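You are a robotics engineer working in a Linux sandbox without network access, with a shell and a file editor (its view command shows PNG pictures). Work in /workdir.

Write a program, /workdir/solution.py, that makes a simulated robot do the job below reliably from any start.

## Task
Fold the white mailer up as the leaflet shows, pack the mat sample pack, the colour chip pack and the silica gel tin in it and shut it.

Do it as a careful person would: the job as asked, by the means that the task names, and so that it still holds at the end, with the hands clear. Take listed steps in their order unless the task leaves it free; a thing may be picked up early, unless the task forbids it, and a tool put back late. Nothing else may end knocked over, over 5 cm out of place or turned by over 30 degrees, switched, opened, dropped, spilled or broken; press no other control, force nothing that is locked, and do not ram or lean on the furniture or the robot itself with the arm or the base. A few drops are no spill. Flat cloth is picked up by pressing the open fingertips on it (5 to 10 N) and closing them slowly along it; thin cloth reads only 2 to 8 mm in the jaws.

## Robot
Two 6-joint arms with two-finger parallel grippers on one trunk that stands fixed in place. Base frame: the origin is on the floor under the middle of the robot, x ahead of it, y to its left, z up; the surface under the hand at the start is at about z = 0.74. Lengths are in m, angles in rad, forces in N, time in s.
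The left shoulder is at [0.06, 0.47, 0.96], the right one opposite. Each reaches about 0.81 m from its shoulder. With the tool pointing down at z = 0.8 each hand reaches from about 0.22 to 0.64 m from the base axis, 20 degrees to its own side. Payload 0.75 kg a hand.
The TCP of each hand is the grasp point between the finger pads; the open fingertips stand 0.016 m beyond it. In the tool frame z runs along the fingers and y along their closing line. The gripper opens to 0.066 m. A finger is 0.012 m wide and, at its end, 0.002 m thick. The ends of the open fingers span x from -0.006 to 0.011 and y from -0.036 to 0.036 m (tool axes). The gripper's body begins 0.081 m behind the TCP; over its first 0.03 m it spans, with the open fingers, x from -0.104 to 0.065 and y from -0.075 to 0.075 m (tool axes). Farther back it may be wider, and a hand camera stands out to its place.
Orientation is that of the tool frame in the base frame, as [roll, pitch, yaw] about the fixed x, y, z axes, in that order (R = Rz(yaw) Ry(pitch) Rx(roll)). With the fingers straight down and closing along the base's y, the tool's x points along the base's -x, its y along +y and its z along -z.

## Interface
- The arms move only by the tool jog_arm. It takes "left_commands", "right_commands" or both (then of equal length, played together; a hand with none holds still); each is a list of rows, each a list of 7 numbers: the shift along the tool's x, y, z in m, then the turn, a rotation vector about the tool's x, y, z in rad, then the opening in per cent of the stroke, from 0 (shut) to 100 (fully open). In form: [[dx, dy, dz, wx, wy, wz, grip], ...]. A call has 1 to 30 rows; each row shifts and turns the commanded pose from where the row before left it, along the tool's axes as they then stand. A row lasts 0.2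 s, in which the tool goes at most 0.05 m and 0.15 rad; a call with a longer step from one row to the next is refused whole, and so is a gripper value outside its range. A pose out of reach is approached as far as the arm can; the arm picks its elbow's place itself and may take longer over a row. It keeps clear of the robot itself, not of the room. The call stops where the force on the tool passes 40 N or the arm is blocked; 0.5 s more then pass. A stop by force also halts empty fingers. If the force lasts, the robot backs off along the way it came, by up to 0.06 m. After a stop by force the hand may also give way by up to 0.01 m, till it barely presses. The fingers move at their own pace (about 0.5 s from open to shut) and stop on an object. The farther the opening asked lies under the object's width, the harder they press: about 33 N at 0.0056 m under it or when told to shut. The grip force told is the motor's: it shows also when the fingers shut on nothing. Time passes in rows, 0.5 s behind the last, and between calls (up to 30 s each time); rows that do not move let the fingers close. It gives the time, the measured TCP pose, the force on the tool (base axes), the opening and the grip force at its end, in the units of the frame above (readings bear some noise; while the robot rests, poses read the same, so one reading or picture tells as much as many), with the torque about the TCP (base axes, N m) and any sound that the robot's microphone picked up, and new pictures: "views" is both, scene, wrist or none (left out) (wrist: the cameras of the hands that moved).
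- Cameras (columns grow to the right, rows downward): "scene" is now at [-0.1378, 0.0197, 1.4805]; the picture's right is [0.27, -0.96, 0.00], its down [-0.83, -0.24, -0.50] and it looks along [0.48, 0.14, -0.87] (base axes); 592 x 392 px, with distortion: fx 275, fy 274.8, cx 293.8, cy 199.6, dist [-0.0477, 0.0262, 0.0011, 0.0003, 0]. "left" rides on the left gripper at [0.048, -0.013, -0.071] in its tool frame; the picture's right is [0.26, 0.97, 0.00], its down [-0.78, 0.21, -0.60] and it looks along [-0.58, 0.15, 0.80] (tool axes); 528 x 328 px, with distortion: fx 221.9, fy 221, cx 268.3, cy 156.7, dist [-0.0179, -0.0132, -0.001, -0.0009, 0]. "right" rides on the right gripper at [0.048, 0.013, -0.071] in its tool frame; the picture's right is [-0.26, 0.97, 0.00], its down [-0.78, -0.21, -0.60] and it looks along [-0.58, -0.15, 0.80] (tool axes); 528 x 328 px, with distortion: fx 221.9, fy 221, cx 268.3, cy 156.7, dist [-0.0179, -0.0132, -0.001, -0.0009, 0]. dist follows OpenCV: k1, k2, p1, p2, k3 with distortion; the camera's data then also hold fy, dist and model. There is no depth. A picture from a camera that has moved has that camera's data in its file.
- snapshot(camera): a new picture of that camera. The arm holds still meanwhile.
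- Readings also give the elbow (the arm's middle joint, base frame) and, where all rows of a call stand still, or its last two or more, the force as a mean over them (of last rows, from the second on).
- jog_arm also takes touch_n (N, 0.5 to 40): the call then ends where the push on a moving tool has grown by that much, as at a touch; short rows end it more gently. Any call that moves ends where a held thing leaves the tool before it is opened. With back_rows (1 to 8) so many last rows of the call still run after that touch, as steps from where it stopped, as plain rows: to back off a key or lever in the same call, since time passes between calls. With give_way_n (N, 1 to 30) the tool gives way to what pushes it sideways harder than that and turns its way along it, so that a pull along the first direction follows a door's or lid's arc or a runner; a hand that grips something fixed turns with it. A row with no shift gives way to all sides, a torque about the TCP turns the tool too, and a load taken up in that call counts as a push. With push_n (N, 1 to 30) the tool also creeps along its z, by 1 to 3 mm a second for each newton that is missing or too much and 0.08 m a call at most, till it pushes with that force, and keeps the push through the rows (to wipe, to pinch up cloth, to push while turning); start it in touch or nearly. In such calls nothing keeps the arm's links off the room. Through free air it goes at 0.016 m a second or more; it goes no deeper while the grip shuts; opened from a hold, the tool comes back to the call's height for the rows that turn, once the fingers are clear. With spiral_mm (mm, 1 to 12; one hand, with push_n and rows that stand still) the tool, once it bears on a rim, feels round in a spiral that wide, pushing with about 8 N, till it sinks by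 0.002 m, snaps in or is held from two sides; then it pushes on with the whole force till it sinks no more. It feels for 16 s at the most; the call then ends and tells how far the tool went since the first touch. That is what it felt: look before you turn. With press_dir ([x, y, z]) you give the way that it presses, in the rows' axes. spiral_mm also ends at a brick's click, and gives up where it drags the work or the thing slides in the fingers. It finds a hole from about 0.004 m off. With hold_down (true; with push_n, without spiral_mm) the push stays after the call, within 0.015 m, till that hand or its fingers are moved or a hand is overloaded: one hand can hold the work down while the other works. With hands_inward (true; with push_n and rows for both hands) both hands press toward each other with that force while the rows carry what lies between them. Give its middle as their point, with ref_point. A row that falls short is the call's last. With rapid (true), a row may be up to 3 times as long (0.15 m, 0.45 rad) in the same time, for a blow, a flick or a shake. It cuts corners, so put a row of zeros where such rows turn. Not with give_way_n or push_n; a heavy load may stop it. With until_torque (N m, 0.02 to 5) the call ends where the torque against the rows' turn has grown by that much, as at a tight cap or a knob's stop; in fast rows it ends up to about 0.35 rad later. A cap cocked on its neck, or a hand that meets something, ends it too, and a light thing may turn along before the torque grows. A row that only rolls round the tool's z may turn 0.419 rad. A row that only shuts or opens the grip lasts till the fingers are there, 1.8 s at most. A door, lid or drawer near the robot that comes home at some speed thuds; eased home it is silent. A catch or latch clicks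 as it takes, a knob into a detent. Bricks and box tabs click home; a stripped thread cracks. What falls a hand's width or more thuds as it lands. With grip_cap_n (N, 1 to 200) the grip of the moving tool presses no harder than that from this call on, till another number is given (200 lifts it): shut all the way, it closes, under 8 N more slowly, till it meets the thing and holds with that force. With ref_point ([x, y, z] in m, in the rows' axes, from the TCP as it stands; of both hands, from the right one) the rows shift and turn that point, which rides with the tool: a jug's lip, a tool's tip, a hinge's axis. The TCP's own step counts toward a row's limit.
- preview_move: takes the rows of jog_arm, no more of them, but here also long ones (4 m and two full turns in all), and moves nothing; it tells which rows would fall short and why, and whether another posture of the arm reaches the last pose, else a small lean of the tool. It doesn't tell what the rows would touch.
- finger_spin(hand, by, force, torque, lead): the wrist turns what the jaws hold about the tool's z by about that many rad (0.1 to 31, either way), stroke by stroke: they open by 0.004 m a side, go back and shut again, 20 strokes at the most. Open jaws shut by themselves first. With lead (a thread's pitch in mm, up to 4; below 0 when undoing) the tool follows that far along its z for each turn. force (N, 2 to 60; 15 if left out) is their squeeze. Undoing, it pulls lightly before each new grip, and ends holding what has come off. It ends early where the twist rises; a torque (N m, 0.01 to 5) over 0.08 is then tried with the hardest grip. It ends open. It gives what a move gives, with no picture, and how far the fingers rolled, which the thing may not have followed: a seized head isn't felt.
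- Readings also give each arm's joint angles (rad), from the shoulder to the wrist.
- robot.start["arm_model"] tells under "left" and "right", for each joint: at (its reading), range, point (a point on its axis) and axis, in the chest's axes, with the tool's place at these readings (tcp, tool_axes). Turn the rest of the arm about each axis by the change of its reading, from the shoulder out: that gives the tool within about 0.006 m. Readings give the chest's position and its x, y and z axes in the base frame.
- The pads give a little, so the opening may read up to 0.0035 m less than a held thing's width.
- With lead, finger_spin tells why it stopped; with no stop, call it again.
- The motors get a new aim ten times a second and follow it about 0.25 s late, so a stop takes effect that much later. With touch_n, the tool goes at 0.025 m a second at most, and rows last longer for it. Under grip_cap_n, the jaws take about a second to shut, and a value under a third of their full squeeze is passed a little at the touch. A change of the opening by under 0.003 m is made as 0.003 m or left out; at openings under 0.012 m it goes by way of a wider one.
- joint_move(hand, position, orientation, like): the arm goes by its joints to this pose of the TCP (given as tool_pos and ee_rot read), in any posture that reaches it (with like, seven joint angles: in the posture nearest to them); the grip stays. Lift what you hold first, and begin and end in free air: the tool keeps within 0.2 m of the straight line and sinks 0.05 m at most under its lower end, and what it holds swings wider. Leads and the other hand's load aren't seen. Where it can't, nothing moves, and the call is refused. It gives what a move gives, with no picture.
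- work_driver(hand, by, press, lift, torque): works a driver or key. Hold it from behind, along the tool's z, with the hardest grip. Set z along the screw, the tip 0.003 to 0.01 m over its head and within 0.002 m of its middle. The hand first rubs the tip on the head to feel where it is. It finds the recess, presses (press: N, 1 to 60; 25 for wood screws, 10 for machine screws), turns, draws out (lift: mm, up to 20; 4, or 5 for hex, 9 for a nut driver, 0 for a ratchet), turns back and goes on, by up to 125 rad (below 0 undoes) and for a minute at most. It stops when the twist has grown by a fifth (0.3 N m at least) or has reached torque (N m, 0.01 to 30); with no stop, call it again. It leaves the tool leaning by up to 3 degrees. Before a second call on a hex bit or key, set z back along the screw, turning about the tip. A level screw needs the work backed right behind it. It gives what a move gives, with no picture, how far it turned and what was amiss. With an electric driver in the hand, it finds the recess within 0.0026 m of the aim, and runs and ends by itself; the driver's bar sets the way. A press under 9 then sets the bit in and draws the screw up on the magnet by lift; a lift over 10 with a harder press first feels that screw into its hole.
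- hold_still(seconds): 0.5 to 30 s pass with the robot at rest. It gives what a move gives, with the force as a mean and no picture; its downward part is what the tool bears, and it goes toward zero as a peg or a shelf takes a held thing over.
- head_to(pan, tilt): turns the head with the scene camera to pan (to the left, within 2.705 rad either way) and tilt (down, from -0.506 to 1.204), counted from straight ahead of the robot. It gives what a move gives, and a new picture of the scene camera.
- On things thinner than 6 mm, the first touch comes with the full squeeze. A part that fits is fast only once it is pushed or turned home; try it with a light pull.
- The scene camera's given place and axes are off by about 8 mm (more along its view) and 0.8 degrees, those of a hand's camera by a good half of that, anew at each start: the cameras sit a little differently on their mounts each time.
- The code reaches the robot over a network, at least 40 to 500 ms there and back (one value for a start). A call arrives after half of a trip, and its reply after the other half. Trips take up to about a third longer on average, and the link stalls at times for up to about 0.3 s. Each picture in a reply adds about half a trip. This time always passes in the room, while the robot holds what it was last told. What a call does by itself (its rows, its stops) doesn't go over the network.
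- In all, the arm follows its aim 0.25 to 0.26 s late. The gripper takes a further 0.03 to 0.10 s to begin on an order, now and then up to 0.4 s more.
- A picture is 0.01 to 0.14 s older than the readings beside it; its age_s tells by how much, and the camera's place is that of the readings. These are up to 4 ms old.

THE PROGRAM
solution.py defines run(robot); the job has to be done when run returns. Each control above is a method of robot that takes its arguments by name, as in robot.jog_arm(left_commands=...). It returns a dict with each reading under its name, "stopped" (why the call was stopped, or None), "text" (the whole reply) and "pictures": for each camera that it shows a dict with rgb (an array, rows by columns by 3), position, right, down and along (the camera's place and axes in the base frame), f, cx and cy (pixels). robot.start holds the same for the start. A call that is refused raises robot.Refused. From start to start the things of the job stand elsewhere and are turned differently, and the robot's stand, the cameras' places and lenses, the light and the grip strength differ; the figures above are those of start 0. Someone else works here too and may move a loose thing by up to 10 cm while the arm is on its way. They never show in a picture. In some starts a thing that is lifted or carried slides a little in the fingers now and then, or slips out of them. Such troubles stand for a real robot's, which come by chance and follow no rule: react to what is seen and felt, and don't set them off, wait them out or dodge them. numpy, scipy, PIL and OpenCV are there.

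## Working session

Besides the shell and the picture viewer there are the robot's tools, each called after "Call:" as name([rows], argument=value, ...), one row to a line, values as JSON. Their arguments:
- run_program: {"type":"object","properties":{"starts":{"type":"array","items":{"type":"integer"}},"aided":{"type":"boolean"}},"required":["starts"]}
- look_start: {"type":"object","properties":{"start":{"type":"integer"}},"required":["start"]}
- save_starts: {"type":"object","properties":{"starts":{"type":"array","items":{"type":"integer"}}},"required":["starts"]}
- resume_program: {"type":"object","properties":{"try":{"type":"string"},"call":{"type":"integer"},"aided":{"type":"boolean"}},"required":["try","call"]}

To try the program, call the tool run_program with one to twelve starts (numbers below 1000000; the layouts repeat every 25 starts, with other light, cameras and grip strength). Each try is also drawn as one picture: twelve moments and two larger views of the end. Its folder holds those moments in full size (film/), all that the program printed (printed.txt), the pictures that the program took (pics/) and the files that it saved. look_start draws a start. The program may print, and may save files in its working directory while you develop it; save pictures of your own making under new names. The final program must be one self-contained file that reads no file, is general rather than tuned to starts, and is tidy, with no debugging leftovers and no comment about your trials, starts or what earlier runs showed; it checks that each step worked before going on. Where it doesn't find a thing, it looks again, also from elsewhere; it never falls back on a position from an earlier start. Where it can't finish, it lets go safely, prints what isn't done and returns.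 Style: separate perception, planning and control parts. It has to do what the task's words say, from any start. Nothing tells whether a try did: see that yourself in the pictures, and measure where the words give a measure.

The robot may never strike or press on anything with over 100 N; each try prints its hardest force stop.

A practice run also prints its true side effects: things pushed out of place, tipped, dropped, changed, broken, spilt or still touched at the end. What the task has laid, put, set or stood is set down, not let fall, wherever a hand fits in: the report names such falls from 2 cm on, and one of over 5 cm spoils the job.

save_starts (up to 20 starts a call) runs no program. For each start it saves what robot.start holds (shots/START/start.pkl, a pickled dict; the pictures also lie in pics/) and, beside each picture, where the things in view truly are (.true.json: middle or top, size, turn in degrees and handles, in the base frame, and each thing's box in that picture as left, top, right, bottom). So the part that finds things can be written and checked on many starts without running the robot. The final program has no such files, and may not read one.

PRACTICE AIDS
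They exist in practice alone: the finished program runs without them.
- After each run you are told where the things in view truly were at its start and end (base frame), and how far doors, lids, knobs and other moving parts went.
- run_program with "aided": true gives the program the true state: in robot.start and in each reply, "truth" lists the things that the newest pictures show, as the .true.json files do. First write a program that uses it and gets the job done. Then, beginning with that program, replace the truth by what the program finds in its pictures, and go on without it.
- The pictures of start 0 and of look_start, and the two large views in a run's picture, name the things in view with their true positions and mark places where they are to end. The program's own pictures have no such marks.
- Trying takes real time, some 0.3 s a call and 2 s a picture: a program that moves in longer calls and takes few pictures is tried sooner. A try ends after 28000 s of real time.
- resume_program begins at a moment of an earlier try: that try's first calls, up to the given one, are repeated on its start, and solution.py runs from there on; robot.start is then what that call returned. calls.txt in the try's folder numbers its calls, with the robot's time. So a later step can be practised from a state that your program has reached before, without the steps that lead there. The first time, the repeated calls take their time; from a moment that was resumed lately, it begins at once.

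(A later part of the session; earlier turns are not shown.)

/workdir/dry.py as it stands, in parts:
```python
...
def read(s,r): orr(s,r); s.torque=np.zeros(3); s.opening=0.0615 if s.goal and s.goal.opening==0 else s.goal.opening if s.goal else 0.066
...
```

```bash
cd /workdir && cat src/e_job.py dev.py exp.py mk.sh lg.sh dry.py
```

```text
# ======================================================================================
# The job
# ======================================================================================

class Job:
    def __init__(self, robot):
        self.hands = Hands(robot)
        self.arms = self.hands.arms
        self.box = None

    # ------------------------------------------------------------------------ getting ready

    def park(self):
        for hand in SIDE:
            self.hands.jump(hand, parked(hand))

    def find_flat_blank(self):
        for pan, tilt in ((0.0, 0.98), (0.35, 0.9), (-0.35, 0.9), (0.0, 0.7)):
            view = self.hands.look_from_head(pan, tilt)
            blank, score = find_blank(view)
            if score > 0.6:
                self.box = Fit([view], blank, doubt=(10 * MM, 0.06), widths=(4, 3, 2.5)).mailer
                return
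        raise Trouble('the flat mailer is not to be seen')

    def calibrate(self):
        """Learn the arms' errors from pictures of the flat blank in various postures."""
        outlooks = ((0, 88, 0, 0.27), (-25, 62, 90, 0.24), (20, 60, 140, 0.25), (25, 62, -90, 0.24),
                    (-20, 60, -140, 0.25), (-35, 72, 0, 0.26), (0, 75, 60, 0.26), (0, 75, -60, 0.26))
        for hand, arm in self.arms.items():
            used = 0
            for outlook in outlooks:
                goal = viewpoint(hand, self.box.at([0, 50, 0]), *outlook)
                if goal is None or used == 6:
                    continue
                self.hands.jump(hand, goal)
                picture = self.hands.picture(hand)
                blank = self.hands.calibration.add(hand, picture, arm.q, arm.seat(picture), arm.opening, self.box)
                if blank is not None:
                    self.box, used = blank, used + 1
            self.hands.jump(hand, parked(hand))
            if used < 3:
                raise Trouble(f'the {hand} camera does not make out the blank')

    def locate_blank(self):
        """Find the flat blank again through both hands' cameras."""
        views = []
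        for hand in SIDE:
            goal = viewpoint(hand, self.box.at([0, 30, 0]), -15, 85, 0, 0.3)
            self.hands.jump(hand, goal.but(opening=STROKE))
            views.append(self.hands.look(hand))
        self.box = Fit(views, self.box, doubt=(15 * MM, 0.1), widths=(20, 12, 8, 5, 3, 2.5)).mailer

    def sight(self, hand):
        """Correct the mailer's pose by a look from where a hand is."""
        view = self.hands.look(hand)
        keep(self, view)
        loose = [name for name, fold in self.box.folds.items() if fold > 5]
        fit = Fit([view], self.box, loose, doubt=(8 * MM, 0.05), widths=(20, 12, 8, 5, 3, 2.5), fold_doubt=4.0)
        self.box = fit.mailer
        sighted(self, fit)

    def slide_blank(self, target):
        """Press on the blank with both hands and take it toward a target pose."""
        places, tools, poses = plan_slide(self.box, target)
        paths = {hand: pressing(self.box.at(places[hand]), tools[hand]) for hand in SIDE}
        for hand, path in paths.items():
            self.hands.jump(hand, path[0].but(UP * 0.03), *path)
        self.hands.move(paths, pace=0.012)
        self.bear_down(17.0, *SIDE)
        pressed = {hand: self.arms[hand].goal for hand in SIDE}
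        held = {hand: self.box.local(self.arms[hand].pose[0]) for hand in SIDE}
        self.hands.move({hand: [pressed[hand].but(pose.at(held[hand]) - self.box.at(held[hand])) for pose in poses]
                         for hand in SIDE}, pace=0.012)
        for _ in range(3):
            lags = {hand: (poses[-1].at(held[hand]) - self.arms[hand].pose[0]) * [1, 1, 0] for hand in SIDE}
            if max(map(np.linalg.norm, lags.values())) < 2.5 * MM:
                break
            self.hands.move({hand: [self.arms[hand].goal.but(np.clip(lags[hand], -0.012, 0.012))] for hand in SIDE},
                            pace=0.004)
        self.release(*SIDE)
        self.box = poses[-1]

    def release(self, *hands):
        """Ease off where the fingertips are, then lift them."""
        paths = {}
        for hand in hands:
            eased = self.arms[hand].goal.but(tip=self.arms[hand].pose[0], push=np.zeros(3))
            paths[hand] = [eased, eased.but(UP * 0.006), eased.but(UP * 0.06)]
        self.hands.move(paths, pace=0.015)

    def bear_down(self, force, *hands):
        """Press with about that force from where the fingertips come to rest."""
        for share in (0.5, 1.0):
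            self.hands.move({hand: [self.arms[hand].goal.but(tip=self.arms[hand].pose[0], push=-UP * force * share)]
                             for hand in hands})

    def hold(self, hand, place, axes, force=20.0):
        path = pressing(self.box.at([*place, CARD]), axes)
        self.hands.jump(hand, path[0].but(UP * 0.07), *path)
        self.hands.go(hand, *path, pace=0.01)
        self.bear_down(force, hand)

    def pinch_up(self, hand, name, foot, span, upright, tilt=40.0, squeeze=6):
        """Start a fold: one finger bears on the card, the other grips the flap's edge and tilts it up."""
        arm, place, azimuth = self.arms[hand], foot, upright
        for look in (True, False):
            foot, upright = self.box.at([*place, CARD]), self.box.tool(azimuth, 90)
            outward = self.box.axes @ PANELS[name].outward
            landing = pinching(foot + UP * 2.7 * MM, outward, upright, -5.0, STROKE)
            if look:
                self.hands.jump(hand, landing.but(UP * 0.06), landing, pinching(foot, outward, upright, tilt, span))
                self.hands.go(hand, landing.but(UP * 0.06))
                self.sight(hand)
        self.hands.go(hand, landing.but(UP * 0.03), landing.but(UP * 0.005), pace=0.008)
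        self.hands.settle(hand)
        self.hands.go(hand, landing.but(-UP * 1.5 * MM), pace=0.004)
        log('   landed', err(self, hand))
        self.bear_down(31.0, hand)
        pressed = arm.goal
        for slant in np.arange(-4.4, 1.5, 0.5):
            rocked = pressed.but(-UP * np.radians(slant + 5) * STROKE / 2,
                                 axes=pinching(foot, outward, upright, slant, STROKE).axes)
            self.hands.go(hand, rocked)
            if arm.torque @ np.cross(outward, UP) < -0.35:
                break
        foot = foot + arm.pose[0] - pinching(foot, outward, upright, slant, STROKE).tip
        push = pressed.push - 2.5 * outward
        shut = pinching(foot, outward, upright, slant, span).but(opening=0.0, push=push)
        self.hands.go(hand, shut.but(opening=span), shut, shut, grip_cap_n=squeeze)
        gripped = arm.opening
        e0 = err(self, hand)
        foot = foot + arm.pose[0] - pinching(foot, outward, upright, slant, gripped).tip
        if span - 5 * MM < gripped < STROKE - 0.6 * MM:
            for start, end, force in ((slant, 16, squeeze), (16, tilt, 0.6 * squeeze)):
                self.hands.go(hand, *[pinching(foot, outward, upright, angle, gripped).but(opening=0.0, push=push)
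                                      for angle in spaced(start, end, 3)], pace=0.006, grip_cap_n=force)
                if arm.opening < span - 20 * MM:
                    break
        held = span - 5 * MM < gripped < STROKE - 0.6 * MM and arm.opening > span - 20 * MM
        if held:
            self.hands.wait(12)
        log('  pinch', name, round(slant, 1), round(gripped * 1000, 1), e0, round(arm.opening * 1000, 1), err(self, hand))
        widening = arm.goal.axes[:, 1] * finger_toward(arm.goal.axes, outward) * (STROKE - arm.opening) / 2
        opened = arm.goal.but(tip=arm.pose[0] + widening, push=-UP * 3, opening=STROKE)
        self.hands.go(hand, opened, grip_cap_n=200)
        clear = opened.but(-0.012 * opened.axes[:, 2], push=np.zeros(3))
        self.hands.go(hand, clear, clear.but(UP * 0.06), pace=0.012)
        if held:
            self.box = self.box.folded({name: 0.5 * tilt})
        return held

    def reach(self, stroke):
        way_in = stroke.way_in()
        self.hands.jump(stroke.hand, *way_in, *stroke.goals)
        self.hands.go(stroke.hand, *way_in[:-1], pace=0.01)
        self.hands.settle(stroke.hand, 1.5 * MM)
        self.hands.go(stroke.hand, way_in[-1], pace=0.008)

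    def overbend(self, stroke, seconds, leave):
        """Bend a crease well past its place and hold it there, so that it stays near its place."""
        self.hands.go(stroke.hand, *stroke.goals, pace=0.008)
        self.hands.wait(seconds)
        see(self, stroke.hand, 'held ' + stroke.crease)
        back = stroke.way_back()
        self.hands.go(stroke.hand, *back, *[back[-1].but(self.box.axes @ shift * MM) for shift in leave], pace=0.015)
        self.box = self.box.folded({stroke.crease: resting(min(stroke.folds[-1], 143))})


# ---------------------------------------------------------------- development harness
import pickle, os, time, traceback
np.set_printoptions(precision=1, suppress=True, linewidth=220)
_f = open('log.txt', 'w')
def log(*a): print(*a, file=_f, flush=True)
TN={'front wall':'front','back wall':'back','lid':'lid','tuck flap':'tuck'}
for _w,_m in (('left','-'),('right','+')):
    for _a,_b in (('outer wall','outer'),('wall top','top'),('inner wall','inner'),('front ear','front ear'),('back ear','back ear'),('lid wing','wing')): TN[f'{_w} {_a}']=_b+_m
def true_folds(r): return {TN[t['name'][13:]]:t['now'] for t in r.get('truth') or [] if t['name'][13:] in TN and 'now' in t}
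def tru(r,only=None):
    o=[f"box {np.array(t['centre'])*1000} {t['yaw']:.0f} t{t['tilt']}" for t in r.get('truth') or [] if t['name']=='white mailer']
    return ' '.join(o+sorted(f"{k.replace(' ear','E')}={v:.0f}" for k,v in true_folds(r).items() if abs(v)>0.7 and (only is None or any(k.startswith(x) for x in only))))
class Proxy:
    def __init__(s,robot,n=0): s.robot=robot; s.n=n; s.start=robot.start; s.Refused=robot.Refused; s.last=robot.start; s.pic=None
    def __getattr__(s,name):
        def f(**k):
            r=getattr(s.robot,name)(**k); s.n+=1; s.last=r
            if r.get('pictures'): s.pic=r
            ex=[l[:200] for l in r['text'].split('\n') if l and not l.startswith(('clock','left_','right_','chest','head','left joints','right joints','stops so'))]
            if ex and name!='snapshot': log('   !',s.n,*ex)
            return r
        return f
def keep(J,view,tag=''):
    """store a view with the truth for offline work"""
    pickle.dump(dict(picture=view.picture,place=view.place,axes=view.axes,doubt=view.doubt,truth=J.hands.robot.last.get('truth'),box=(J.box.x,J.box.y,J.box.yaw,J.box.folds) if J.box else None,
        arms={h:(a.pose,a.opening) for h,a in J.arms.items()}),open(f'view{J.hands.robot.n:03d}{tag}.pkl','wb'))
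def err(J,h):
    a=J.arms[h]; p,R=a.pose; return f"{h[0]} e{J.box.axes.T@(p-a.goal.tip)*1000} F{J.box.axes.T@a.force}"
def flat(o):
    if isinstance(o,dict): return {k:flat(v) for k,v in o.items()}
    if type(o) in (list,tuple): return type(o)(flat(v) for v in o)
    if type(o).__name__ in ('Goal','Mailer','Pack'): return ('OBJ',type(o).__name__,flat(o.__dict__))
    return o
def unflat(o):
    if isinstance(o,dict): return {k:unflat(v) for k,v in o.items()}
    if type(o) is tuple and len(o)==3 and isinstance(o[0],str) and o[0]=='OBJ':
        x=object.__new__(globals()[o[1]]); x.__dict__.update(unflat(o[2])); return x
    if type(o) in (list,tuple): return type(o)(unflat(v) for v in o)
    return o
def mark(J,name):
    n=J.hands.robot.n
    pickle.dump(flat(dict(n=n,job={k:v for k,v in J.__dict__.items() if k not in('hands','arms')},cal=J.hands.calibration.__dict__,arms={h:{k:v for k,v in a.__dict__.items() if k!='calibration'} for h,a in J.arms.items()})),open(f'mark_{name}.pkl','wb'))
    log('== mark',name,n)
def run(robot):
    t0=time.time(); P=Proxy(robot); J=Job(P)
    if RESUME:
        s=unflat(pickle.load(open('/workdir/runs/'+RESUME,'rb'))); P.n=s['n']; J.__dict__.update(s['job']); J.hands.calibration.__dict__.update(s['cal'])
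        for h,a in J.arms.items(): a.__dict__.update(s['arms'][h])
    try: exp(J)
    except Exception: log(traceback.format_exc()[-900:])
    log('calls',P.n,'time',round(time.time()-t0))
RESUME=None
def true_box(J):
    r=J.hands.robot.last
    if globals().get('DRY'): return J.box
    t=[t for t in r['truth'] if t['name']=='white mailer'][0]
    J.box=J.box.folded(true_folds(r)); return J.box
def sighted(J,fit):
    r=J.hands.robot.last; t=[t for t in r.get('truth') or [] if t['name']=='white mailer']
    if t:
        t=t[0]; F=true_folds(r); b=fit.mailer
        log(f"   sight {fit.agreeing}/{fit.expected} d({(b.x-t['centre'][0])*1000:.1f},{(b.y-t['centre'][1])*1000:.1f},{np.degrees(wrap(b.yaw-np.radians(t['yaw']))):.1f})",*[f"{k.replace(' ear','E')}:{b.folds[k]:.0f}/{v:.0f}" for k,v in F.items() if abs(b.folds[k]-v)>3])
def see(J,h,tag,only=None): J.hands.picture('scene'); log(tag,err(J,h),tru(J.hands.robot.last,only))
def look_true(J): J.hands.picture('scene'); return true_box(J)
RESUME='028_start7/mark_slid.pkl'
def pinches(J):
    H=J.hands; oks=[]
    for hand,name,foot,span,up,sq in (('left','inner-',(-163.5,0),0.0612,90,7),('right','inner+',(163.5,0),0.0612,90,7),('right','front',(84,-50),0.0627,180,9)):
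        s=1 if hand=='right' else -1
        if name!='front': J.hold(OTHER[hand],(-35*s,0),sided(J.box,s,0,52,90),16)
        B=J.box; ok=J.pinch_up(hand,name,foot,span,up,40,sq); see(J,hand,f'{name} {ok}'); true_box(J)
        if hand=='left': J.release('right'); H.jump('right',parked('right'))
        oks.append(ok)
    J.release('left'); J.sight('right'); assert all(oks); mark(J,'pinched')
def prop(J):
    H=J.hands; B=J.box
    H.jump('right',parked('right'))
    J.hold('left',(-45,-100),B.tool(0,62,-90),8); see(J,'left','rocked')
    S=back_stroke(B,18,52); J.reach(S); see(J,'right','under')
    J.release('left'); see(J,'right','propped')
    J.hold('left',(-45,-5),sided(B,1,0,60,90,5)); see(J,'right','holding')
    J.overbend(S,8,[(50,5,0),(60,5,60)]); J.release('left'); see(J,'right','back'); true_box(J); J.sight('left'); mark(J,'prop')
def walls(J):
    H=J.hands; B=J.box
    J.hold('left',(-52,20),B.tool(-10,52,90))
    S=front_stroke(J.box); J.reach(S); J.overbend(S,20,[(0,-5,60)]); see(J,'right','front'); J.release('left'); true_box(J); J.sight('right'); B=J.box; mark(J,'front')
    H.jump('right',parked('right')); J.hold('left',(-45,2),sided(B,1,0,72,90,15))
    S=back_stroke(J.box,J.box.folds['back']-4,90); J.reach(S); J.overbend(S,8,[(50,5,0)]); J.release('left'); see(J,'right','back'); true_box(J)
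    J.hold('left',(-128,-15),B.tool(0,45,90))
    S=back_stroke(J.box,J.box.folds['back']-4,149); J.reach(S); J.overbend(S,20,[(60,10,0)]); J.release('left'); see(J,'right','back'); true_box(J); J.sight('left'); mark(J,'back')
def ears(J,s):
    H=J.hands; B=J.box; h=HAND_AT[s]
    J.hold(OTHER[h],(-45*s,0),sided(B,s,0,72,90,14))
    for wall in ('front','back'):
        S=ear_stroke(J.box,wall,s); J.reach(S); J.overbend(S,15,[(50*s,0,30),(60*s,0,80)]); see(J,h,wall+' ear'); true_box(J)
    mark(J,'ears'+MARK[s])
def roll(J,s):
    H=J.hands; B=J.box; h=HAND_AT[s]
    S=side_stroke(B,s); J.reach(S)
    for i in range(0,len(S.goals),6): H.go(h,*S.goals[i:i+6],pace=0.008); see(J,h,f'roll {i}',('outer','top','inner'))
def exp(J):
    pinches(J); prop(J); walls(J); ears(J,1); roll(J,1)
cd /workdir; cat src/[a-e]_*.py dev.py "$@" > solution.py; python -m pyflakes solution.py 2>/dev/null | grep -v 'imported but\|redefinition' ; python -c "import ast;ast.parse(open('solution.py').read())"
cd /workdir; d=$(ls -d runs/* | tail -1); echo $d; ln -sfn $d last; cat $d/log.txt
# dry run of solution.py's exp with a perfect robot: python dry.py
import os,sys,pickle; os.makedirs('/tmp/dry',exist_ok=True); os.chdir('/tmp/dry')
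G={}; exec(compile(open('/workdir/solution.py').read(),'solution.py','exec'),G); exec(open('/workdir/hand.py').read(),G); np=G['np']
class Fake:
    class Refused(Exception): pass
    def __init__(s): s.d=pickle.load(open('/workdir/shots/7/start.pkl','rb')); s.d['text']=''; s.start=s.d
    def __getattr__(s,n): return lambda **k: dict(s.d,pictures={} if n in('jog_arm','joint_move') else s.d['pictures'])
H=G['Hands']; om=H.move; A=G['Arm']; oro=A.row_to; trace=[]; JOB=[]
oi=G['Job'].__init__
def init(s,r): oi(s,r); JOB.append(s)
G['Job'].__init__=init
Go=G['Goal']; ob=Go.but; Go.shape=None
def but(s,*a,**k):
    g=ob(s,*a,**k)
    if np.linalg.norm(g.tip-s.tip)<0.0005 or 'push' in k: g.shape=s.shape
    return g
Go.but=but
oa=G['Stroke'].add
def add(s,shape,*a,**k): oa(s,shape,*a,**k); s.goals[-1].shape=shape
G['Stroke'].add=add
obt=G['between']
def between(a,b,t):
    g=obt(a,b,t)
    if b.shape is not None: g.shape=b.shape if a.shape is None else b.shape.folded({k:a.shape.folds[k]*(1-t)+v*t for k,v in b.shape.folds.items()})
    return g
G['between']=between
def row_to(s,g): trace.append((s.hand,g,s.solve(g))); return oro(s,g)
A.row_to=row_to
def move(s,paths,*a,**k):
    trace.clear(); cur={h:x.goal for h,x in s.arms.items()}; om(s,paths,*a,**k)
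    T={h:[t for t in trace if t[0]==h] for h in paths}; n=len(next(iter(T.values()))); W={}; last=None
    for i in list(range(0,n,2))+[n-1]:
        for h in T: cur[h]=T[h][i][1]
        last=next((cur[h].shape for h in T if cur[h].shape is not None),last and last.folded({k:min(v,max(JOB[0].box.folds[k],0.6*v)) for k,v in last.folds.items()}) if False else None)
        shape=last or JOB[0].box
        for h in cur:
            if cur[h] is None: continue
            for key,d in G['clearance'](h,cur[h],shape).items():
                if d<{'tip':-3,'fing':1}.get(key[0],6) and d<W.get((h[0],)+key,(99,))[0]: W[(h[0],)+key]=(round(d),i)
        d,kk=G['hand_gap'](cur['left'],cur['right'])
        if d<15 and d<W.get(('gap',),(99,))[0]: W['gap',]=(d,i)
    q=np.array([t[2] for t in trace]); room=min(np.min(q-G['Q_MIN']),np.min(G['Q_MAX']-q),np.abs(q[:,4]).min())
    if W or room<0.09:
        f=sys._getframe(1); f=f.f_back if f.f_code.co_name=='go' else f
        print(f' call {s.robot.n} {f.f_code.co_name}:{f.f_lineno} n{n} room {room:.2f}',' '.join(f"{'/'.join(k)}:{d}@{i}" for k,(d,i) in sorted(W.items(),key=lambda t:t[1])[:7]))
H.move=move
A.pose=property(lambda s:(s.goal.tip,s.goal.axes) if s.goal else (np.zeros(3),np.eye(3)))
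orr=A.read
def read(s,r): orr(s,r); s.torque=np.zeros(3); s.opening=0.0615 if s.goal and s.goal.opening==0 else s.goal.opening if s.goal else 0.066
A.read=read
G['DRY']=True; G['Job'].sight=lambda s,h:None; G['err']=lambda J,h:''; G['log']=lambda *a: print(*a) if len(sys.argv)>1 or 'Trace' in str(a) or 'rror' in str(a) or 'Trouble' in str(a) else None; G['run'](Fake())
```

```bash
cd /workdir && cat src/b_perception.py lib.py hand.py mont.py; ls runs | tail -5; ls v | tail -20
```

```text
# ======================================================================================
# Perception
# ======================================================================================

class View:
    """A picture, its lens, and the best known pose of its camera."""

    def __init__(self, picture, place=None, axes=None, doubt=(8 * MM, 0.014)):
        self.picture, self.doubt = picture, doubt
        self.place, self.axes = given_pose(picture) if place is None else (place, axes)
        self.rgb = np.asarray(picture['rgb'])[..., :3]
        self.red, self.green, self.blue = (gaussian_filter(self.rgb[..., c].astype(np.float32), 0.7)
                                           for c in range(3))
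        self.white = max(np.percentile(self.blue, 97), 120.0)
        self.card = (self.blue > 0.7 * self.red) & (self.blue > 0.42 * self.white) & (self.red > 0.7 * self.blue)
        self.wood = (self.blue < 0.66 * self.red) & (self.green > self.blue) & (self.red > 0.2 * self.white)

    def pose(self, nudge=None):
        if nudge is None:
            return self.place, self.axes
        return self.place + nudge[:3], turn(nudge[3:]) @ self.axes

    def project(self, points, nudge=None):
        """Pixels of points; those behind the camera land far outside the picture."""
        place, axes = self.pose(nudge)
        seen = (np.asarray(points) - place) @ axes
        depth = np.maximum(seen[..., 2], 1e-4)
        x, y = seen[..., 0] / depth, seen[..., 1] / depth
        lens = self.picture
        k1, k2, p1, p2 = lens.get('dist', (0, 0, 0, 0))[:4]
        r2 = np.minimum(x * x + y * y, 2.5)
        gain = 1 + k1 * r2 + k2 * r2 * r2
        return np.stack([lens['f'] * (x * gain + 2 * p1 * x * y + p2 * (r2 + 2 * x * x)) + lens['cx'],
                         lens.get('fy', lens['f']) * (y * gain + p1 * (r2 + 2 * y * y) + 2 * p2 * x * y)
                         + lens['cy']], -1)

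    def inside(self, pixels, margin=3):
        size = np.array(self.rgb.shape[1::-1])
        return np.all((pixels >= margin) & (pixels <= size - 1 - margin), -1)

    @staticmethod
    def sample(image, pixels):
        return map_coordinates(image.astype(np.float32, copy=False), [pixels[..., 1], pixels[..., 0]], order=1)


def given_pose(picture):
    left, _, right = np.linalg.svd(np.column_stack([picture['right'], picture['down'], picture['along']]))
    return np.array(picture['position'], float), left @ right


# ------------------------------------------------------------------- finding the flat blank

def table_grid(step, height, xs=(-0.1, 0.95), ys=(-0.7, 0.7)):
    """Points of a level grid at a height over the table; rows run along x, columns along y."""
    x, y = np.meshgrid(np.arange(*xs, step), np.arange(*ys, step), indexing='ij')
    return np.stack([x, y, np.full(x.shape, TABLE + height)], -1)


def find_blank(view, near=None):
    """The flat blank's rough pose by its outline, and how much of it is in evidence (0 to 1)."""
    step, half = 5 * MM, 62
    grid = table_grid(step, CARD * MM)
    pixels = view.project(grid)
    evidence = view.sample(view.card, pixels) - view.sample(view.wood, pixels)
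    allowed = True if near is None else np.linalg.norm(grid - near.origin, axis=-1) < 0.13
    yaws = np.radians(np.arange(0, 360, 3)) if near is None else near.yaw + np.radians(np.arange(-12, 13, 3))
    best = (-np.inf, None)
    for yaw in yaws:
        shape, blank = np.zeros((2 * half + 1,) * 2, np.uint8), Mailer(0, 0, yaw)
        for name in PANELS:
            corners = blank.face(name)[:, 1::-1] / step + half
            cv2.fillConvexPoly(shape, np.round(corners * 8).astype(np.int32), 1, shift=3)
        rim = cv2.dilate(shape, np.ones((9, 9), np.uint8)) - shape
        pattern = (shape / shape.sum() - rim / rim.sum()).astype(np.float32) / 2
        score = cv2.filter2D(evidence, -1, pattern, borderType=cv2.BORDER_CONSTANT) * allowed
        spot = np.unravel_index(score.argmax(), score.shape)
        if score[spot] > best[0]:
            best = (score[spot], Mailer(*grid[spot][:2], wrap(yaw)))
    return best[1], best[0]


# ------------------------------------------------------------ fitting the mailer to its edges

def rim_points(name, step=4.0):
    """Points along a panel's outline with their outward normals, but for the notch and tabs."""
    outline, points, normals = PANELS[name].outline, [], []
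    for a, b in zip(outline, np.roll(outline, -1, 0)):
        count = int(np.linalg.norm(b - a) / step)
        points += [a + (b - a) * (i + 0.5) / count for i in range(count)]
        normals += [unit([b[1] - a[1], a[0] - b[0]])] * count
    points, normals = np.array(points), np.array(normals)
    x, y = np.abs(points).T
    keep = ~((points[:, 1] < -110) & (x < 13)) & ~((x > 224) & (np.abs(y - 27.5) < 12))
    return points[keep], np.c_[normals, np.zeros(len(normals))][keep]


RIMS = {name: rim_points(name) for name in PANELS}


def first_hit(mailer, place, points, skip=None, grow=0.0):
    """How far along the rays from place (1 at the points) card is met; inf where none is."""
    nearest = np.full(len(points), np.inf)
    for name, panel in PANELS.items():
        if name == skip:
            continue
        start = mailer.local(place, name)
        rays = mailer.local(points, name) - start
        sides = unit(np.roll(panel.outline, -1, 0) - panel.outline)
        inward = np.c_[-sides[:, 1], sides[:, 0]]
        for height in (0.0, CARD):
            with np.errstate(divide='ignore', invalid='ignore'):
                along = (height - start[2]) / rays[:, 2]
                spots = start[:2] + along[:, None] * rays[:, :2]
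                hit = (along > 0) & np.all(spots @ inward.T > np.sum(panel.outline * inward, 1) - grow, 1)
            nearest = np.where(hit, np.minimum(nearest, along), nearest)
    return nearest


class Outline:
    """The points of the mailer's outline that a view should show against the table."""

    def __init__(self, view, mailer, nudge=None, names=PANELS):
        place = view.pose(nudge)[0]
        self.parts = []
        for name in names:
            flat, normals = RIMS[name]
            eye = mailer.local(place, name)
            points = np.c_[flat, np.full(len(flat), CARD if eye[2] > CARD / 2 else 0.0)]
            self.parts.append((name, points, normals))
        points, beyond = self.points(mailer), self.points(mailer, 6.0)
        along = np.concatenate([mailer.at(p + np.cross(UP, n), name) for name, p, n in self.parts])
        pixels = view.project(points, nudge)
        tangents = unit(view.project(along, nudge) - pixels)
        normals = tangents[:, ::-1] * [1, -1]
        apart = np.sum((view.project(beyond, nudge) - pixels) * normals, 1)
        self.keep = (view.inside(pixels) & (np.abs(apart) > 0.6) & (first_hit(mailer, place, points) > 0.98)
                     & np.isinf(first_hit(mailer, place, self.points(mailer, 4.5))))
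        self.pixels, self.normals = pixels[self.keep], (normals * np.sign(apart)[:, None])[self.keep]
        self.names = np.concatenate([[name] * len(p) for name, p, _ in self.parts])[self.keep]

    def points(self, mailer, beyond=0.0):
        return np.concatenate([mailer.at(p + beyond * n, name) for name, p, n in self.parts])


def seek_edges(view, pixels, normals, width):
    """Along each normal: the offset at which card gives way to table, and whether there is one."""
    steps = np.arange(-width - 3, width + 3.01, 0.5)
    line = pixels[:, None] + steps[:, None] * normals[:, None]
    blue = view.sample(view.blue, line)
    fall = blue[:, 5:-7] - blue[:, 7:-5]
    plausible = (view.sample(view.card, line)[:, :-12] > 0.5) & (view.sample(view.wood, line)[:, 12:] > 0.5)
    offsets = steps[6:-6]
    best = np.argmax(fall * plausible * (1 - 0.4 * (offsets / width) ** 2), 1)
    rows, index = np.arange(len(best)), np.clip(best, 1, fall.shape[1] - 2)
    before, peak, after = (fall[rows, index + k] for k in (-1, 0, 1))
    found = plausible[rows, index] & (peak > 0.04 * view.white) & (best == index) & (peak >= np.maximum(before, after))
    return offsets[index] + 0.25 * (before - after) / np.minimum(before - 2 * peak + after, -1e-6), found


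def solve(residuals, values, sigmas, scale, rounds=3):
    """Robust least squares about zero priors. Gives the values and their information."""
    for _ in range(rounds):
        errors = residuals(values)
        slopes = np.column_stack([(residuals(values + probe) - errors) / 0.02
                                  for probe in np.diag(sigmas * 0.02)])
        weights = 1 / (1 + (errors / scale) ** 2) / max(scale, 0.8) ** 2
        information = slopes.T @ (slopes * weights[:, None]) + np.eye(len(values))
        values = values - sigmas * np.linalg.solve(information, slopes.T @ (weights * errors) + values / sigmas)
    return values, information / np.outer(sigmas, sigmas)


class Fit:
    """The mailer fitted to the edges in some views, whose cameras may each be a little off."""

    def __init__(self, views, mailer, loose=(), doubt=(5 * MM, 0.05), widths=(8, 5, 3, 2.5), fold_doubt=12.0):
        def model(values):
            folds = {name: mailer.folds[name] + change for name, change in zip(loose, values[3:])}
            return mailer.folded(folds).placed(*(values[:3] + [mailer.x, mailer.y, mailer.yaw]))

        def nudges(values):
            return values[3 + len(loose):].reshape(-1, 6)

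        def residuals(values):
            shape = model(values)
            return np.concatenate([
                np.sum((view.project(outline.points(shape)[outline.keep][found], nudge) - targets) * normals, 1)
                for view, nudge, (outline, found, targets, normals) in zip(views, nudges(values), matches)])

        sigmas = np.concatenate([[doubt[0], doubt[0], doubt[1]], [fold_doubt] * len(loose),
                                 *[np.repeat(view.doubt, 3) for view in views]])
        values = np.zeros(len(sigmas))
        for width in widths:
            matches = []
            for view, nudge in zip(views, nudges(values)):
                outline = Outline(view, model(values), nudge)
                offsets, found = seek_edges(view, outline.pixels, outline.normals, width)
                targets = outline.pixels + offsets[:, None] * outline.normals
                matches.append((outline, found, targets[found], outline.normals[found]))
            values, self.information = solve(residuals, values, sigmas, width / 4, 2)
        self.mailer, self.nudges = model(values), nudges(values)
        self.agreeing = int(np.sum(np.abs(residuals(values)) < 1.2))
        self.expected = sum(len(match[1]) for match in matches)


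# ----------------------------------------------------------------------- calibrating a hand

def fit_fingers(view, opening):
    """The nudge of a hand's camera that lays the open fingers on their outline.

    The view's pose is given in the tool frame. Gives the nudge and its information.
    """
    shade = gaussian_filter(np.minimum(view.rgb.max(2), 0.55 * view.white).astype(np.float32), 0.8)
    nudge, sigmas = np.zeros(6), np.repeat([3.5 * MM, 0.006], 3)
    for width in (16, 10, 6, 3, 3):
        points, targets, normals = [], [], []
        for side in (1, -1):
            corners = finger_corners(opening, side)
            pixels = view.project(corners, nudge)
            hull = cv2.convexHull(pixels.astype(np.float32), returnPoints=False)[:, 0]
            for i, j in zip(hull, np.roll(hull, -1)):
                length = np.linalg.norm(pixels[j] - pixels[i])
                if min(i, j) > 3 or length < 8:
                    continue
                parts = np.arange(3.5, length - 3, 3) / length
                edge = corners[i] + parts[:, None] * (corners[j] - corners[i])
                normal = unit(pixels[j] - pixels[i])[::-1] * [1, -1]
                normal *= np.sign(normal @ (pixels[i] - pixels.mean(0)))
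                steps = np.arange(-width, width + 0.1, 0.25)
                line = view.project(edge, nudge)[:, None] + steps[:, None] * normal
                profile = view.sample(shade, line)
                rise = profile[:, 4:] - profile[:, :-4]
                found = rise.max(1) > 14
                points += list(edge[found])
                targets += list(line[np.arange(len(line)), rise.argmax(1) + 2][found])
                normals += [normal] * found.sum()
        if len(points) < 30:
            return np.zeros(6), np.diag(sigmas ** -2.0)
        nudge, information = solve(lambda n: np.sum((view.project(points, n) - targets) * normals, 1),
                                   nudge, sigmas, width / 3)
    return nudge, information


class Calibration:
    """What the motors cannot tell: each joint's offset, and how each camera sits on its hand."""

    OFFSET_DOUBT = np.array([12, 16, 14, 30, 25, 25]) * 1e-3

    def __init__(self):
        self.offsets = {hand: np.zeros(6) for hand in SIDE}
        self.mounts = {hand: np.zeros(6) for hand in SIDE}
        self.finger_fits = {hand: [] for hand in SIDE}
        self.sightings = []

    @staticmethod
    def camera(hand, q, seat, offsets, mount):
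        tcp, axes = forward(hand, q + offsets)
        return tcp + axes @ (seat[0] + mount[:3]), axes @ turn(mount[3:]) @ seat[1]

    def view(self, hand, picture, q, seat, doubt=(1.2 * MM, 0.004)):
        return View(picture, *self.camera(hand, q, seat, self.offsets[hand], self.mounts[hand]), doubt)

    def add(self, hand, picture, q, seat, opening, blank):
        """Take in a picture of the flat blank. Gives the blank's improved pose, or None."""
        view = self.view(hand, picture, q, seat, (15 * MM, 0.06))
        seen = find_blank(view, blank)[0]
        fit = Fit([view], seen, doubt=(1e-6, 1e-6), widths=(18, 12, 8, 5, 3, 3))
        if fit.agreeing < 70:
            return None
        self.finger_fits[hand].append(fit_fingers(View(picture, *seat), opening))
        place, axes = view.pose(fit.nudges[0])
        spread = np.linalg.inv(fit.information[3:, 3:]) + np.diag(np.repeat([0.8 * MM, 0.003], 3) ** 2)
        weight = np.linalg.cholesky(np.linalg.inv(spread)).T
        self.sightings.append((hand, q, seat, seen.axes.T @ (place - seen.origin), seen.axes.T @ axes,
                               weight @ np.kron(np.eye(2), seen.axes)))
        return self.adjust(blank)

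    def adjust(self, blank):
        """Find the offsets, mounts and blank's pose that best explain all sightings."""
        def unpack(values):
            return ({hand: values[12 * i:12 * i + 12].reshape(2, 6) for i, hand in enumerate(SIDE)},
                    blank.placed(*(values[24:] + [blank.x, blank.y, blank.yaw])))

        def residuals(values):
            arms, pose = unpack(values)
            errors = [values[24:] / [0.02, 0.02, 0.05]]
            for hand, (offsets, mount) in arms.items():
                errors += [offsets / self.OFFSET_DOUBT, priors[hand][1] @ (mount - priors[hand][0])]
            for hand, q, seat, seen_place, seen_axes, weight in self.sightings:
                place, axes = self.camera(hand, q, seat, *arms[hand])
                errors.append(weight @ np.r_[pose.axes.T @ (place - pose.origin) - seen_place,
                                             turn_of(pose.axes.T @ axes @ seen_axes.T)])
            return np.concatenate(errors)

        priors = {}
        for hand, fits in self.finger_fits.items():
            fits = fits or [(np.zeros(6), np.diag(np.repeat([3.5 * MM, 0.006], 3) ** -2.0))]
            priors[hand] = (np.median([nudge for nudge, _ in fits], 0),
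                            np.linalg.cholesky(np.mean([information for _, information in fits], 0)).T)
        start = np.concatenate([np.r_[self.offsets[hand], self.mounts[hand]] for hand in SIDE] + [np.zeros(3)])
        arms, pose = unpack(least_squares(residuals, start, loss='soft_l1', f_scale=2.0, x_scale=0.01,
                                          max_nfev=12).x)
        for hand, (offsets, mount) in arms.items():
            self.offsets[hand], self.mounts[hand] = offsets, mount
        return pose
import pickle,time,json,glob,sys
for _f in sorted(glob.glob('/workdir/src/[a-e]_*.py')): exec(compile(open(_f).read(),_f,'exec'))
np.set_printoptions(precision=1,suppress=True,linewidth=200)
def save(n,im): cv2.imwrite('/workdir/v/'+n+'.png',im[...,::-1])
def seat_of(r,h):
    P=np.array(r[h+'_tool_pos']);S=Rotation.from_euler('xyz',r[h+'_ee_rot']).as_matrix();c,R=given_pose(r['pictures'][h])
    return inverse(h,P,S),(S.T@(c-P),S.T@R)
def draw(view,m,nudge=None,sc=2,im=None,col=(255,0,0)):
    if im is None: im=cv2.resize(view.rgb,None,fx=sc,fy=sc,interpolation=cv2.INTER_CUBIC)
    pl=view.pose(nudge)[0]
    for n in PANELS:
        f,_=RIMS[n]; P=m.at(np.c_[f,np.full(len(f),CARD if m.local(pl,n)[2]>1.5 else 0)],n); ok=first_hit(m,pl,P)>0.97
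        uv=view.project(P,nudge); ok&=view.inside(uv)
        for u in (uv[ok]+.5)*sc-.5: cv2.circle(im,(int(round(u[0])),int(round(u[1]))),1 if sc>1 else 0,col,-1)
    return im
exec(open('/workdir/hand.py').read())
def load_view(f):
    d=pickle.load(open(f,'rb')); v=View(d['picture'],d['place'],d['axes'],d['doubt']); b=d['box']; return v,Mailer(*b),d
# rough hand model for dry checks (tool frame, mm from TCP)
def hand_boxes(h,opening):
    o=opening*500; w=max(52,o+42)
    return {'cam':((33,-13*SIDE[h]-15,-105),(65,-13*SIDE[h]+15,-66)),'body':((-38,-w,-150),(38,w,-81)),'d405':((-104,-25,-140),(-38,25,-81)),'wrist':((-30,-30,-220),(30,30,-150))}
def _boxpts(lo,hi,st=8):
    g=np.stack(np.meshgrid(*[np.linspace(a,b,max(2,int((b-a)/st)+1)) for a,b in zip(lo,hi)],indexing='ij'),-1).reshape(-1,3)
    return g[np.any((g==lo)|(g==hi),1)]/1000
def hand_points(h,opening):
    P={k:_boxpts(*b) for k,b in hand_boxes(h,opening).items()}
    F=[]
    for s in(1,-1):
        for L in np.arange(0.01,97,4):
            c=finger_corners(opening,s,L)[4:]; c[:,0]=np.clip(c[:,0],-.036,.027)
            u,v=np.meshgrid(*[np.linspace(0,1,2+int(L/12))]*2); u=u.reshape(-1,1);v=v.reshape(-1,1); F.append((c[0]*(1-v)+c[1]*v)*(1-u)+(c[2]*(1-v)+c[3]*v)*u)
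    P['fing']=np.vstack(F); return P
def placed_points(h,g): return {k:g.tip+(v-TIP)@g.axes.T for k,v in hand_points(h,g.opening).items()}
def hand_gap(gl,gr):
    from scipy.spatial import cKDTree
    if np.linalg.norm(gl.tip-gr.tip)>0.42: return (999,'')
    A=placed_points('left',gl);B=placed_points('right',gr); T=cKDTree(np.vstack(list(B.values())))
    return min((round(T.query(v)[0].min()*1000),k) for k,v in A.items())
def _panel_pts(name):
    o=PANELS[name].outline; g=np.stack(np.meshgrid(np.arange(o[:,0].min(),o[:,0].max(),5),np.arange(o[:,1].min(),o[:,1].max(),5)),-1).reshape(-1,2)
    s=unit(np.roll(o,-1,0)-o); n=np.c_[-s[:,1],s[:,0]]; g=g[np.all(g@n.T>=np.sum(o*n,1),1)]
    p=np.vstack([g,rim_points(name,2.0)[0]]); return np.c_[p,np.full(len(p),1.5)]
PPTS={n:_panel_pts(n) for n in PANELS}
def clearance(h,g,shape,extra={}):
    """{(part,panel):mm}; 'tip' is the last 20 mm of a finger"""
    out={}; o=g.opening*500
    clouds={n:shape.at(p,n) for n,p in PPTS.items()}|extra
    for n,P in clouds.items():
        if np.min(np.linalg.norm(P-g.tip,axis=1))>0.26: continue
        p=((P-g.tip)@g.axes+TIP)*1000
        for k,(lo,hi) in hand_boxes(h,g.opening).items():
            d=np.maximum(np.array(lo)-p,p-np.array(hi)); out[k,n]=np.min(np.linalg.norm(np.maximum(d,0),axis=1)+np.minimum(d.max(1),0))-1.5
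        b=15.5-p[:,2]; y=np.abs(p[:,1])-o
        d=np.stack([-b,b-97,(np.maximum(-1.8-.343*b,-36)-p[:,0])*.95,(p[:,0]-np.minimum(9.2+.21*b,27))*.98,.085*b-y,(y-np.minimum(2.4+.41*b,42))*.92],1)
        d=np.linalg.norm(np.maximum(d,0),axis=1)+np.minimum(d.max(1),0)-1.5
        out['tip',n]=np.min(np.where(b<20,d,99)); out['fing',n]=np.min(np.where(b>=20,d,99))
    for k,v in placed_points(h,g).items():
        if k!='fing':
            out[k,'table']=(v[:,2].min()-.74)*1000
        out[k,'deck']=np.min(np.maximum(v[:,0]-0.215,v[:,2]-0.835))*1000
    return out
def report(h,goals,shapes,other=None,limit=6,tag='',extra={}):
    worst={}
    for i,(g,s) in enumerate(zip(goals,shapes)):
        c=clearance(h,g,s,extra)
        if other is not None: d,k=hand_gap(*((g,other) if h=='left' else (other,g))); c['hand',k]=d-8
        for k,d in c.items():
            if d<(limit if k[0] not in('tip',) else -1.5) and d<worst.get(k,(99,))[0]: worst[k]=(round(d,1),i)
    print(tag,'bend %d room %.2f'%choose_bend(h,goals),'n',len(goals),' '.join(f'{k[0]}/{k[1]}:{d}@{i}' for k,(d,i) in sorted(worst.items(),key=lambda t:t[1])))
    return worst
import sys,glob
from PIL import Image, ImageDraw
# mont.py out cols scale files...
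out,cols,sc=sys.argv[1],int(sys.argv[2]),float(sys.argv[3])
fs=sys.argv[4:]
ims=[Image.open(f).convert('RGB') for f in fs]
w=int(max(i.width for i in ims)*sc);h=int(max(i.height for i in ims)*sc)
W=Image.new('RGB',(w*cols,h*((len(ims)+cols-1)//cols)))
for j,(f,i) in enumerate(zip(fs,ims)):
    i=i.resize((int(i.width*sc),int(i.height*sc)),Image.LANCZOS)
    ImageDraw.Draw(i).text((3,3),f.split('/')[-1][:-4],fill=(255,255,0))
    W.paste(i,((j%cols)*w,(j//cols)*h))
W.save(out)
033_start7
034_start7
035_start7
036_start7
037_start7
a.png
b.png
m0.png
m1.png
m2.png
```

View /workdir/start0/pics/000_scene.png

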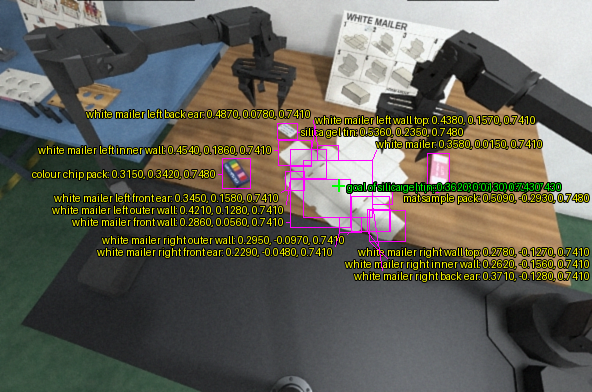

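```bash
cd /workdir && python - <<'E'
import re
p='src/e_job.py'; s=open(p).read()
s=s.replace("for start, end, force in ((slant, 16, squeeze), (16, tilt, 0.6 * squeeze)):","for start, end, force in ((slant, 16, squeeze[0]), (16, tilt, squeeze[1])):")
s=s.replace("shut, shut, grip_cap_n=squeeze)","shut, shut, grip_cap_n=squeeze[0])")
s=s.replace("tilt=40.0, squeeze=6)","tilt=40.0, squeeze=(7, 4.2))")
open(p,'w').write(s)
p='exp.py'; s=open(p).read()
s=s.replace("0.0612,90,7)","0.0612,90,(7,4.2))").replace("0.0627,180,9)","0.0627,180,(8.5,8))")
open(p,'w').write(s)
E
sh mk.sh exp.py
```

```text
(no output)
```

Call:
resume_program(try="028_start7", call=73, aided=true)

```text
start 7: the program ran to its end; ended at 277 s after 72 calls; force stops 0; side effects: none; picture: runs/038_start7/film.png
truly, at the start (base frame, m): white mailer middle [0.354, 0.041, 0.741], turned -92.0 degrees; mat sample pack middle [0.621, -0.254, 0.748], turned 118.0 degrees; white mailer inside top [0.358, 0.041, 0.743], turned -92.0 degrees; colour chip pack middle [0.417, 0.331, 0.748], turned -97.0 degrees; silica gel tin middle [0.554, 0.305, 0.748], turned -56.0 degrees; white mailer left inner wall middle [0.36, 0.237, 0.741], turned to 0.0 degrees (shut 90.0, open 0.0); white mailer right front ear middle [0.269, -0.075, 0.741], turned to -0.0 degrees (shut 90.0, open 0.0); white mailer right outer wall middle [0.351, -0.088, 0.741], turned to -0.0 degrees (shut 90.0, open 0.0); white mailer left wall top middle [0.359, 0.204, 0.741], turned to 0.0 degrees (shut 90.0, open 0.0); white mailer right wall top middle [0.35, -0.122, 0.741], turned to 0.0 degrees (shut 90.0, open 0.0); white mailer right inner wall middle [0.349, -0.155, 0.741], turned to 0.0 degrees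 (shut 90.0, open 0.0); white mailer front wall middle [0.272, 0.043, 0.741], turned to -0.0 degrees (shut 90.0, open 0.0); white mailer left back ear middle [0.439, 0.156, 0.741], turned to 0.0 degrees (shut 90.0, open 0.0); white mailer left outer wall middle [0.358, 0.17, 0.741], turned to -0.0 degrees (shut 90.0, open 0.0); white mailer left lid wing middle [0.522, 0.145, 0.741], turned to 0.0 degrees (shut 90.0, open 0.0); white mailer right back ear middle [0.433, -0.079, 0.741], turned to 0.0 degrees (shut 90.0, open 0.0)
truly, at the end (base frame, m): white mailer middle [0.416, 0.002, 0.742], turned -92.0 degrees; mat sample pack middle [0.621, -0.254, 0.748], turned 118.0 degrees; white mailer inside top [0.42, 0.002, 0.743], turned -92.0 degrees; colour chip pack middle [0.417, 0.331, 0.748], turned -97.0 degrees; silica gel tin middle [0.554, 0.305, 0.748], turned -56.0 degrees; white mailer left outer wall middle [0.419, 0.131, 0.742], turned to 0.2 degrees (shut 90.0, open 0.0); white mailer right front ear middle [0.331, -0.113, 0.745], turned to 0.0 degrees (shut 90.0, open 0.0); white mailer front wall middle [0.333, 0.005, 0.745], turned to 6.0 degrees (shut 90.0, open 0.0); white mailer back wall middle [0.499, 0.0, 0.742], turned to 0.0 degrees (shut 90.0, open 0.0); white mailer left front ear middle [0.337, 0.123, 0.745], turned to 0.0 degrees (shut 90.0, open 0.0); white mailer right outer wall middle [0.412, -0.127, 0.742], turned to 0.0 degrees (shut 90.0, open 0.0); white mailer left back ear middle [0.5, 0.118, 0.742], turned to 0.1 degrees (shut 90.0, open 0.0); white mailer left wall top middle [0.42, 0.165, 0.742], turned to 0.0 degrees (shut 90.0, open 0.0); white mailer right wall top middle [0.411, -0.16, 0.742], turned to 1.0 degrees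 (shut 90.0, open 0.0); white mailer right inner wall middle [0.41, -0.192, 0.752], turned to 18.4 degrees (shut 90.0, open 0.0); white mailer left inner wall middle [0.421, 0.196, 0.752], turned to 20.3 degrees (shut 90.0, open 0.0)
truly, parts that move: white mailer left inner wall turns from 90 (shut) to 0 (open) degrees: 0 at the start, 0 to 41.6 on the way, 20.3 at the end; white mailer right front ear turns from 90 (shut) to 0 (open) degrees: -0 at the start, -0 to -0 on the way, 0 at the end; white mailer right outer wall turns from 90 (shut) to 0 (open) degrees: -0 at the start, -0.2 to 0.1 on the way, 0 at the end; white mailer left wall top turns from 90 (shut) to 0 (open) degrees: 0 at the start, -0.1 to 1.3 on the way, 0 at the end; white mailer right wall top turns from 90 (shut) to 0 (open) degrees: 0 at the start, 0 to 9.7 on the way, 1 at the end; white mailer right inner wall turns from 90 (shut) to 0 (open) degrees: 0 at the start, 0 to 38.8 on the way, 18.4 at the end; white mailer front wall turns from 90 (shut) to 0 (open) degrees: -0 at the start, -0 to 17.6 on the way, 6 at the end; white mailer left back ear turns from 90 (shut) to 0 (open) degrees: 0 at the start, 0 to 0.1 on the way, 0.1 at the end
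```

```bash
cd /workdir && sh lg.sh
```

```text
runs/038_start7
   sight 75/150 d(0.6,-1.7,-0.8)
   landed l e[ 0.4 -0.7  2.2] F[-1.7 -1.9  7.3]
  pinch inner- -1.9 59.5 l e[ 0.3 -0.   0. ] F[-4.9 -3.1 24.6] 57.8 l e[1.7 0.1 0.9] F[-3.5 -0.2 22.4]
inner- True l e[-1.   0.3 -1.2] F[ 1.1  1.4 -1.3] box [416.   2. 741.] -91 t0 inner-=20
   sight 82/139 d(-0.8,-1.4,-0.9)
   landed r e[-0.5 -0.3  1. ] F[ 1.7 -0.2  6.4]
  pinch inner+ -3.4 64.0 r e[ 1.4  0.1 -0. ] F[ 5.6 -4.3 22.4] 61.5 r e[-0.7 -3.3 -4.1] F[ 2.4  0.2 17.6]
inner+ True r e[ 0.9 -0.6 -1.1] F[ 0.2 -0.2 -1.9] box [416.   2. 741.] -91 t0 inner+=18 top+=1
   sight 133/246 d(-1.8,-3.2,-0.5)
   landed r e[ 1.9 -0.9  0.7] F[ 2.7 -2.3  4.2]
  pinch front -1.4 62.5 r e[ 0.3  0.3 -0.1] F[ 3.8 -6.  22.5] 23.2 r e[ 7.8  9.2 -8.6] F[-1.1 -0.1 10.2]
front False r e[1.6 0.9 2.3] F[-2.   1.3 -3.1] box [415.   2. 741.] -92 t0 front=6 inner+=18 inner-=20 top+=1
   sight 74/112 d(-1.5,3.8,1.0) front:16/6
Traceback (most recent call last):
  File "solution.py", line 1195, in run
    try: exp(J)
         ~~~^^^
  File "solution.py", line 1248, in exp
    pinches(J); prop(J); walls(J); ears(J,1); roll(J,1)
    ~~~~~~~^^^
  File "solution.py", line 1220, in pinches
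    J.release('left'); J.sight('right'); assert all(oks); mark(J,'pinched')
                                                ~~~^^^^^
AssertionError

calls 145 time 116
```

```bash
cd /workdir && for d in runs/02[89]* runs/03*; do echo $d; grep -i -A1 'pinch front' $d/log.txt | cut -c1-200; done; ls runs/038_start7 runs/038_start7/film; tail -25 runs/038_start7/calls.txt | cut -c1-200
```

```text
runs/028_start7
  pinch front 47.8 47.8 r e[-1.2 -9.3 -0.9] F[ 6.4 -6.1 25.1]
front False r e[ 1.1 -0.7 -2.4] F[ 0.3  0.6 -2.3] box [408.   3. 742.] -92 t0
runs/029_start7
runs/030_start7
  pinch front 1.0 59.7 r e[-0.1 -0.2  0.2] F[ 3.9 -2.7 19.8] 0.0 r e[  8.8  -3.2 -16.7] F[ 5.3 -5.6  1.9]
front False r e[-1.  -1.3  0.6] F[-0.6 -1.  -2.5] box [398.  -6. 742.] -90 t0
runs/031_start7
  pinch front -0.8 59.5 r e[0.  0.8 0.4] F[ 2.9 -1.4 21.8] 0.0 r e[  9.3  -2.7 -15.7] F[ 4.5 -4.8  1.9]
front False r e[-0.1 -0.7 -1.3] F[-0.4  0.9 -2.6] box [405.  -6. 742.] -92 t0
runs/032_start7
runs/033_start7
  pinch front -1.4 55.0 r e[-0.9 -2.1  0.1] F[ 5.1 -5.4 21.5] 55.0 r e[-0.9 -2.1  0.1] F[ 5.1 -5.4 21.5]
front False r e[-1.4  0.7  0.4] F[ 0.8  0.  -2.6] box [421.   4. 742.] -92 t0
runs/034_start7
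  pinch front -0.8 59.7 r e[0.3 0.7 0.1] F[ 3.1 -6.1 27.3] 0.0 r e[ 12.1   3.1 -16.2] F[ 3.1 -4.3  6.5]
front False r e[ 0.7 -1.5 -3. ] F[-0.6 -0.7 -2.6] box [404. -13. 742.] -93 t0 frontE+=1
runs/035_start7
runs/036_start7
  pinch front -0.9 63.0 r e[ 0.  -0.3 -0.1] F[ 4.7 -6.  22.8] 57.8 r e[-2.9  0.3  2.2] F[-0.2 -3.4 21.3]
front True r e[-1.2 -1.1 -0.7] F[-1.9  3.2 -2.5] box [418.   2. 789.] -93 t10 front=19 inner+=20
runs/037_start7
  pinch front -0.9 62.5 r e[0.2 0.2 0.1] F[ 3.8 -4.  21.8] 0.0 r e[ 12.3   5.1 -15.1] F[ 1.4 -2.6  4.7]
front False r e[-0.  -0.5  0.6] F[-0.3  0.1 -2.2] box [417.   4. 741.] -92 t0 front=2 inner+=20 inner-=21 top+=1
runs/038_start7
  pinch front -1.4 62.5 r e[ 0.3  0.3 -0.1] F[ 3.8 -6.  22.5] 23.2 r e[ 7.8  9.2 -8.6] F[-1.1 -0.1 10.2]
front False r e[1.6 0.9 2.3] F[-2.   1.3 -3.1] box [415.   2. 741.] -92 t0 front=6 inner+=18 inner-=20 top+=1
runs/038_start7:
calls.txt
film
film.png
log.txt
pics
printed.txt
solution.py
view080.pkl
view106.pkl
view123.pkl
view145.pkl

runs/038_start7/film:
00_128s.png
01_129s.png
02_144s.png
03_151s.png
04_179s.png
05_183s.png
06_205s.png
07_216s.png
08_238s.png
09_251s.png
10_274s.png
11_277s.png
121 239.8 s joint_move
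122 240.7 s jog_arm
123 240.8 s snapshot
124 243.5 s jog_arm
125 244.4 s jog_arm
126 245.2 s jog_arm
127 246.1 s jog_arm
128 247.2 s jog_arm
129 248.7 s jog_arm
130 250.2 s jog_arm
131 251.0 s jog_arm
132 251.9 s jog_arm
133 252.8 s jog_arm
134 253.7 s jog_arm
135 254.6 s jog_arm
136 255.4 s jog_arm
137 256.3 s jog_arm
138 262.4 s jog_arm
139 265.7 s jog_arm
140 269.6 s jog_arm
141 271.9 s jog_arm
142 273.8 s jog_arm
143 274.0 s snapshot
144 276.5 s jog_arm
145 276.7 s snapshot
```

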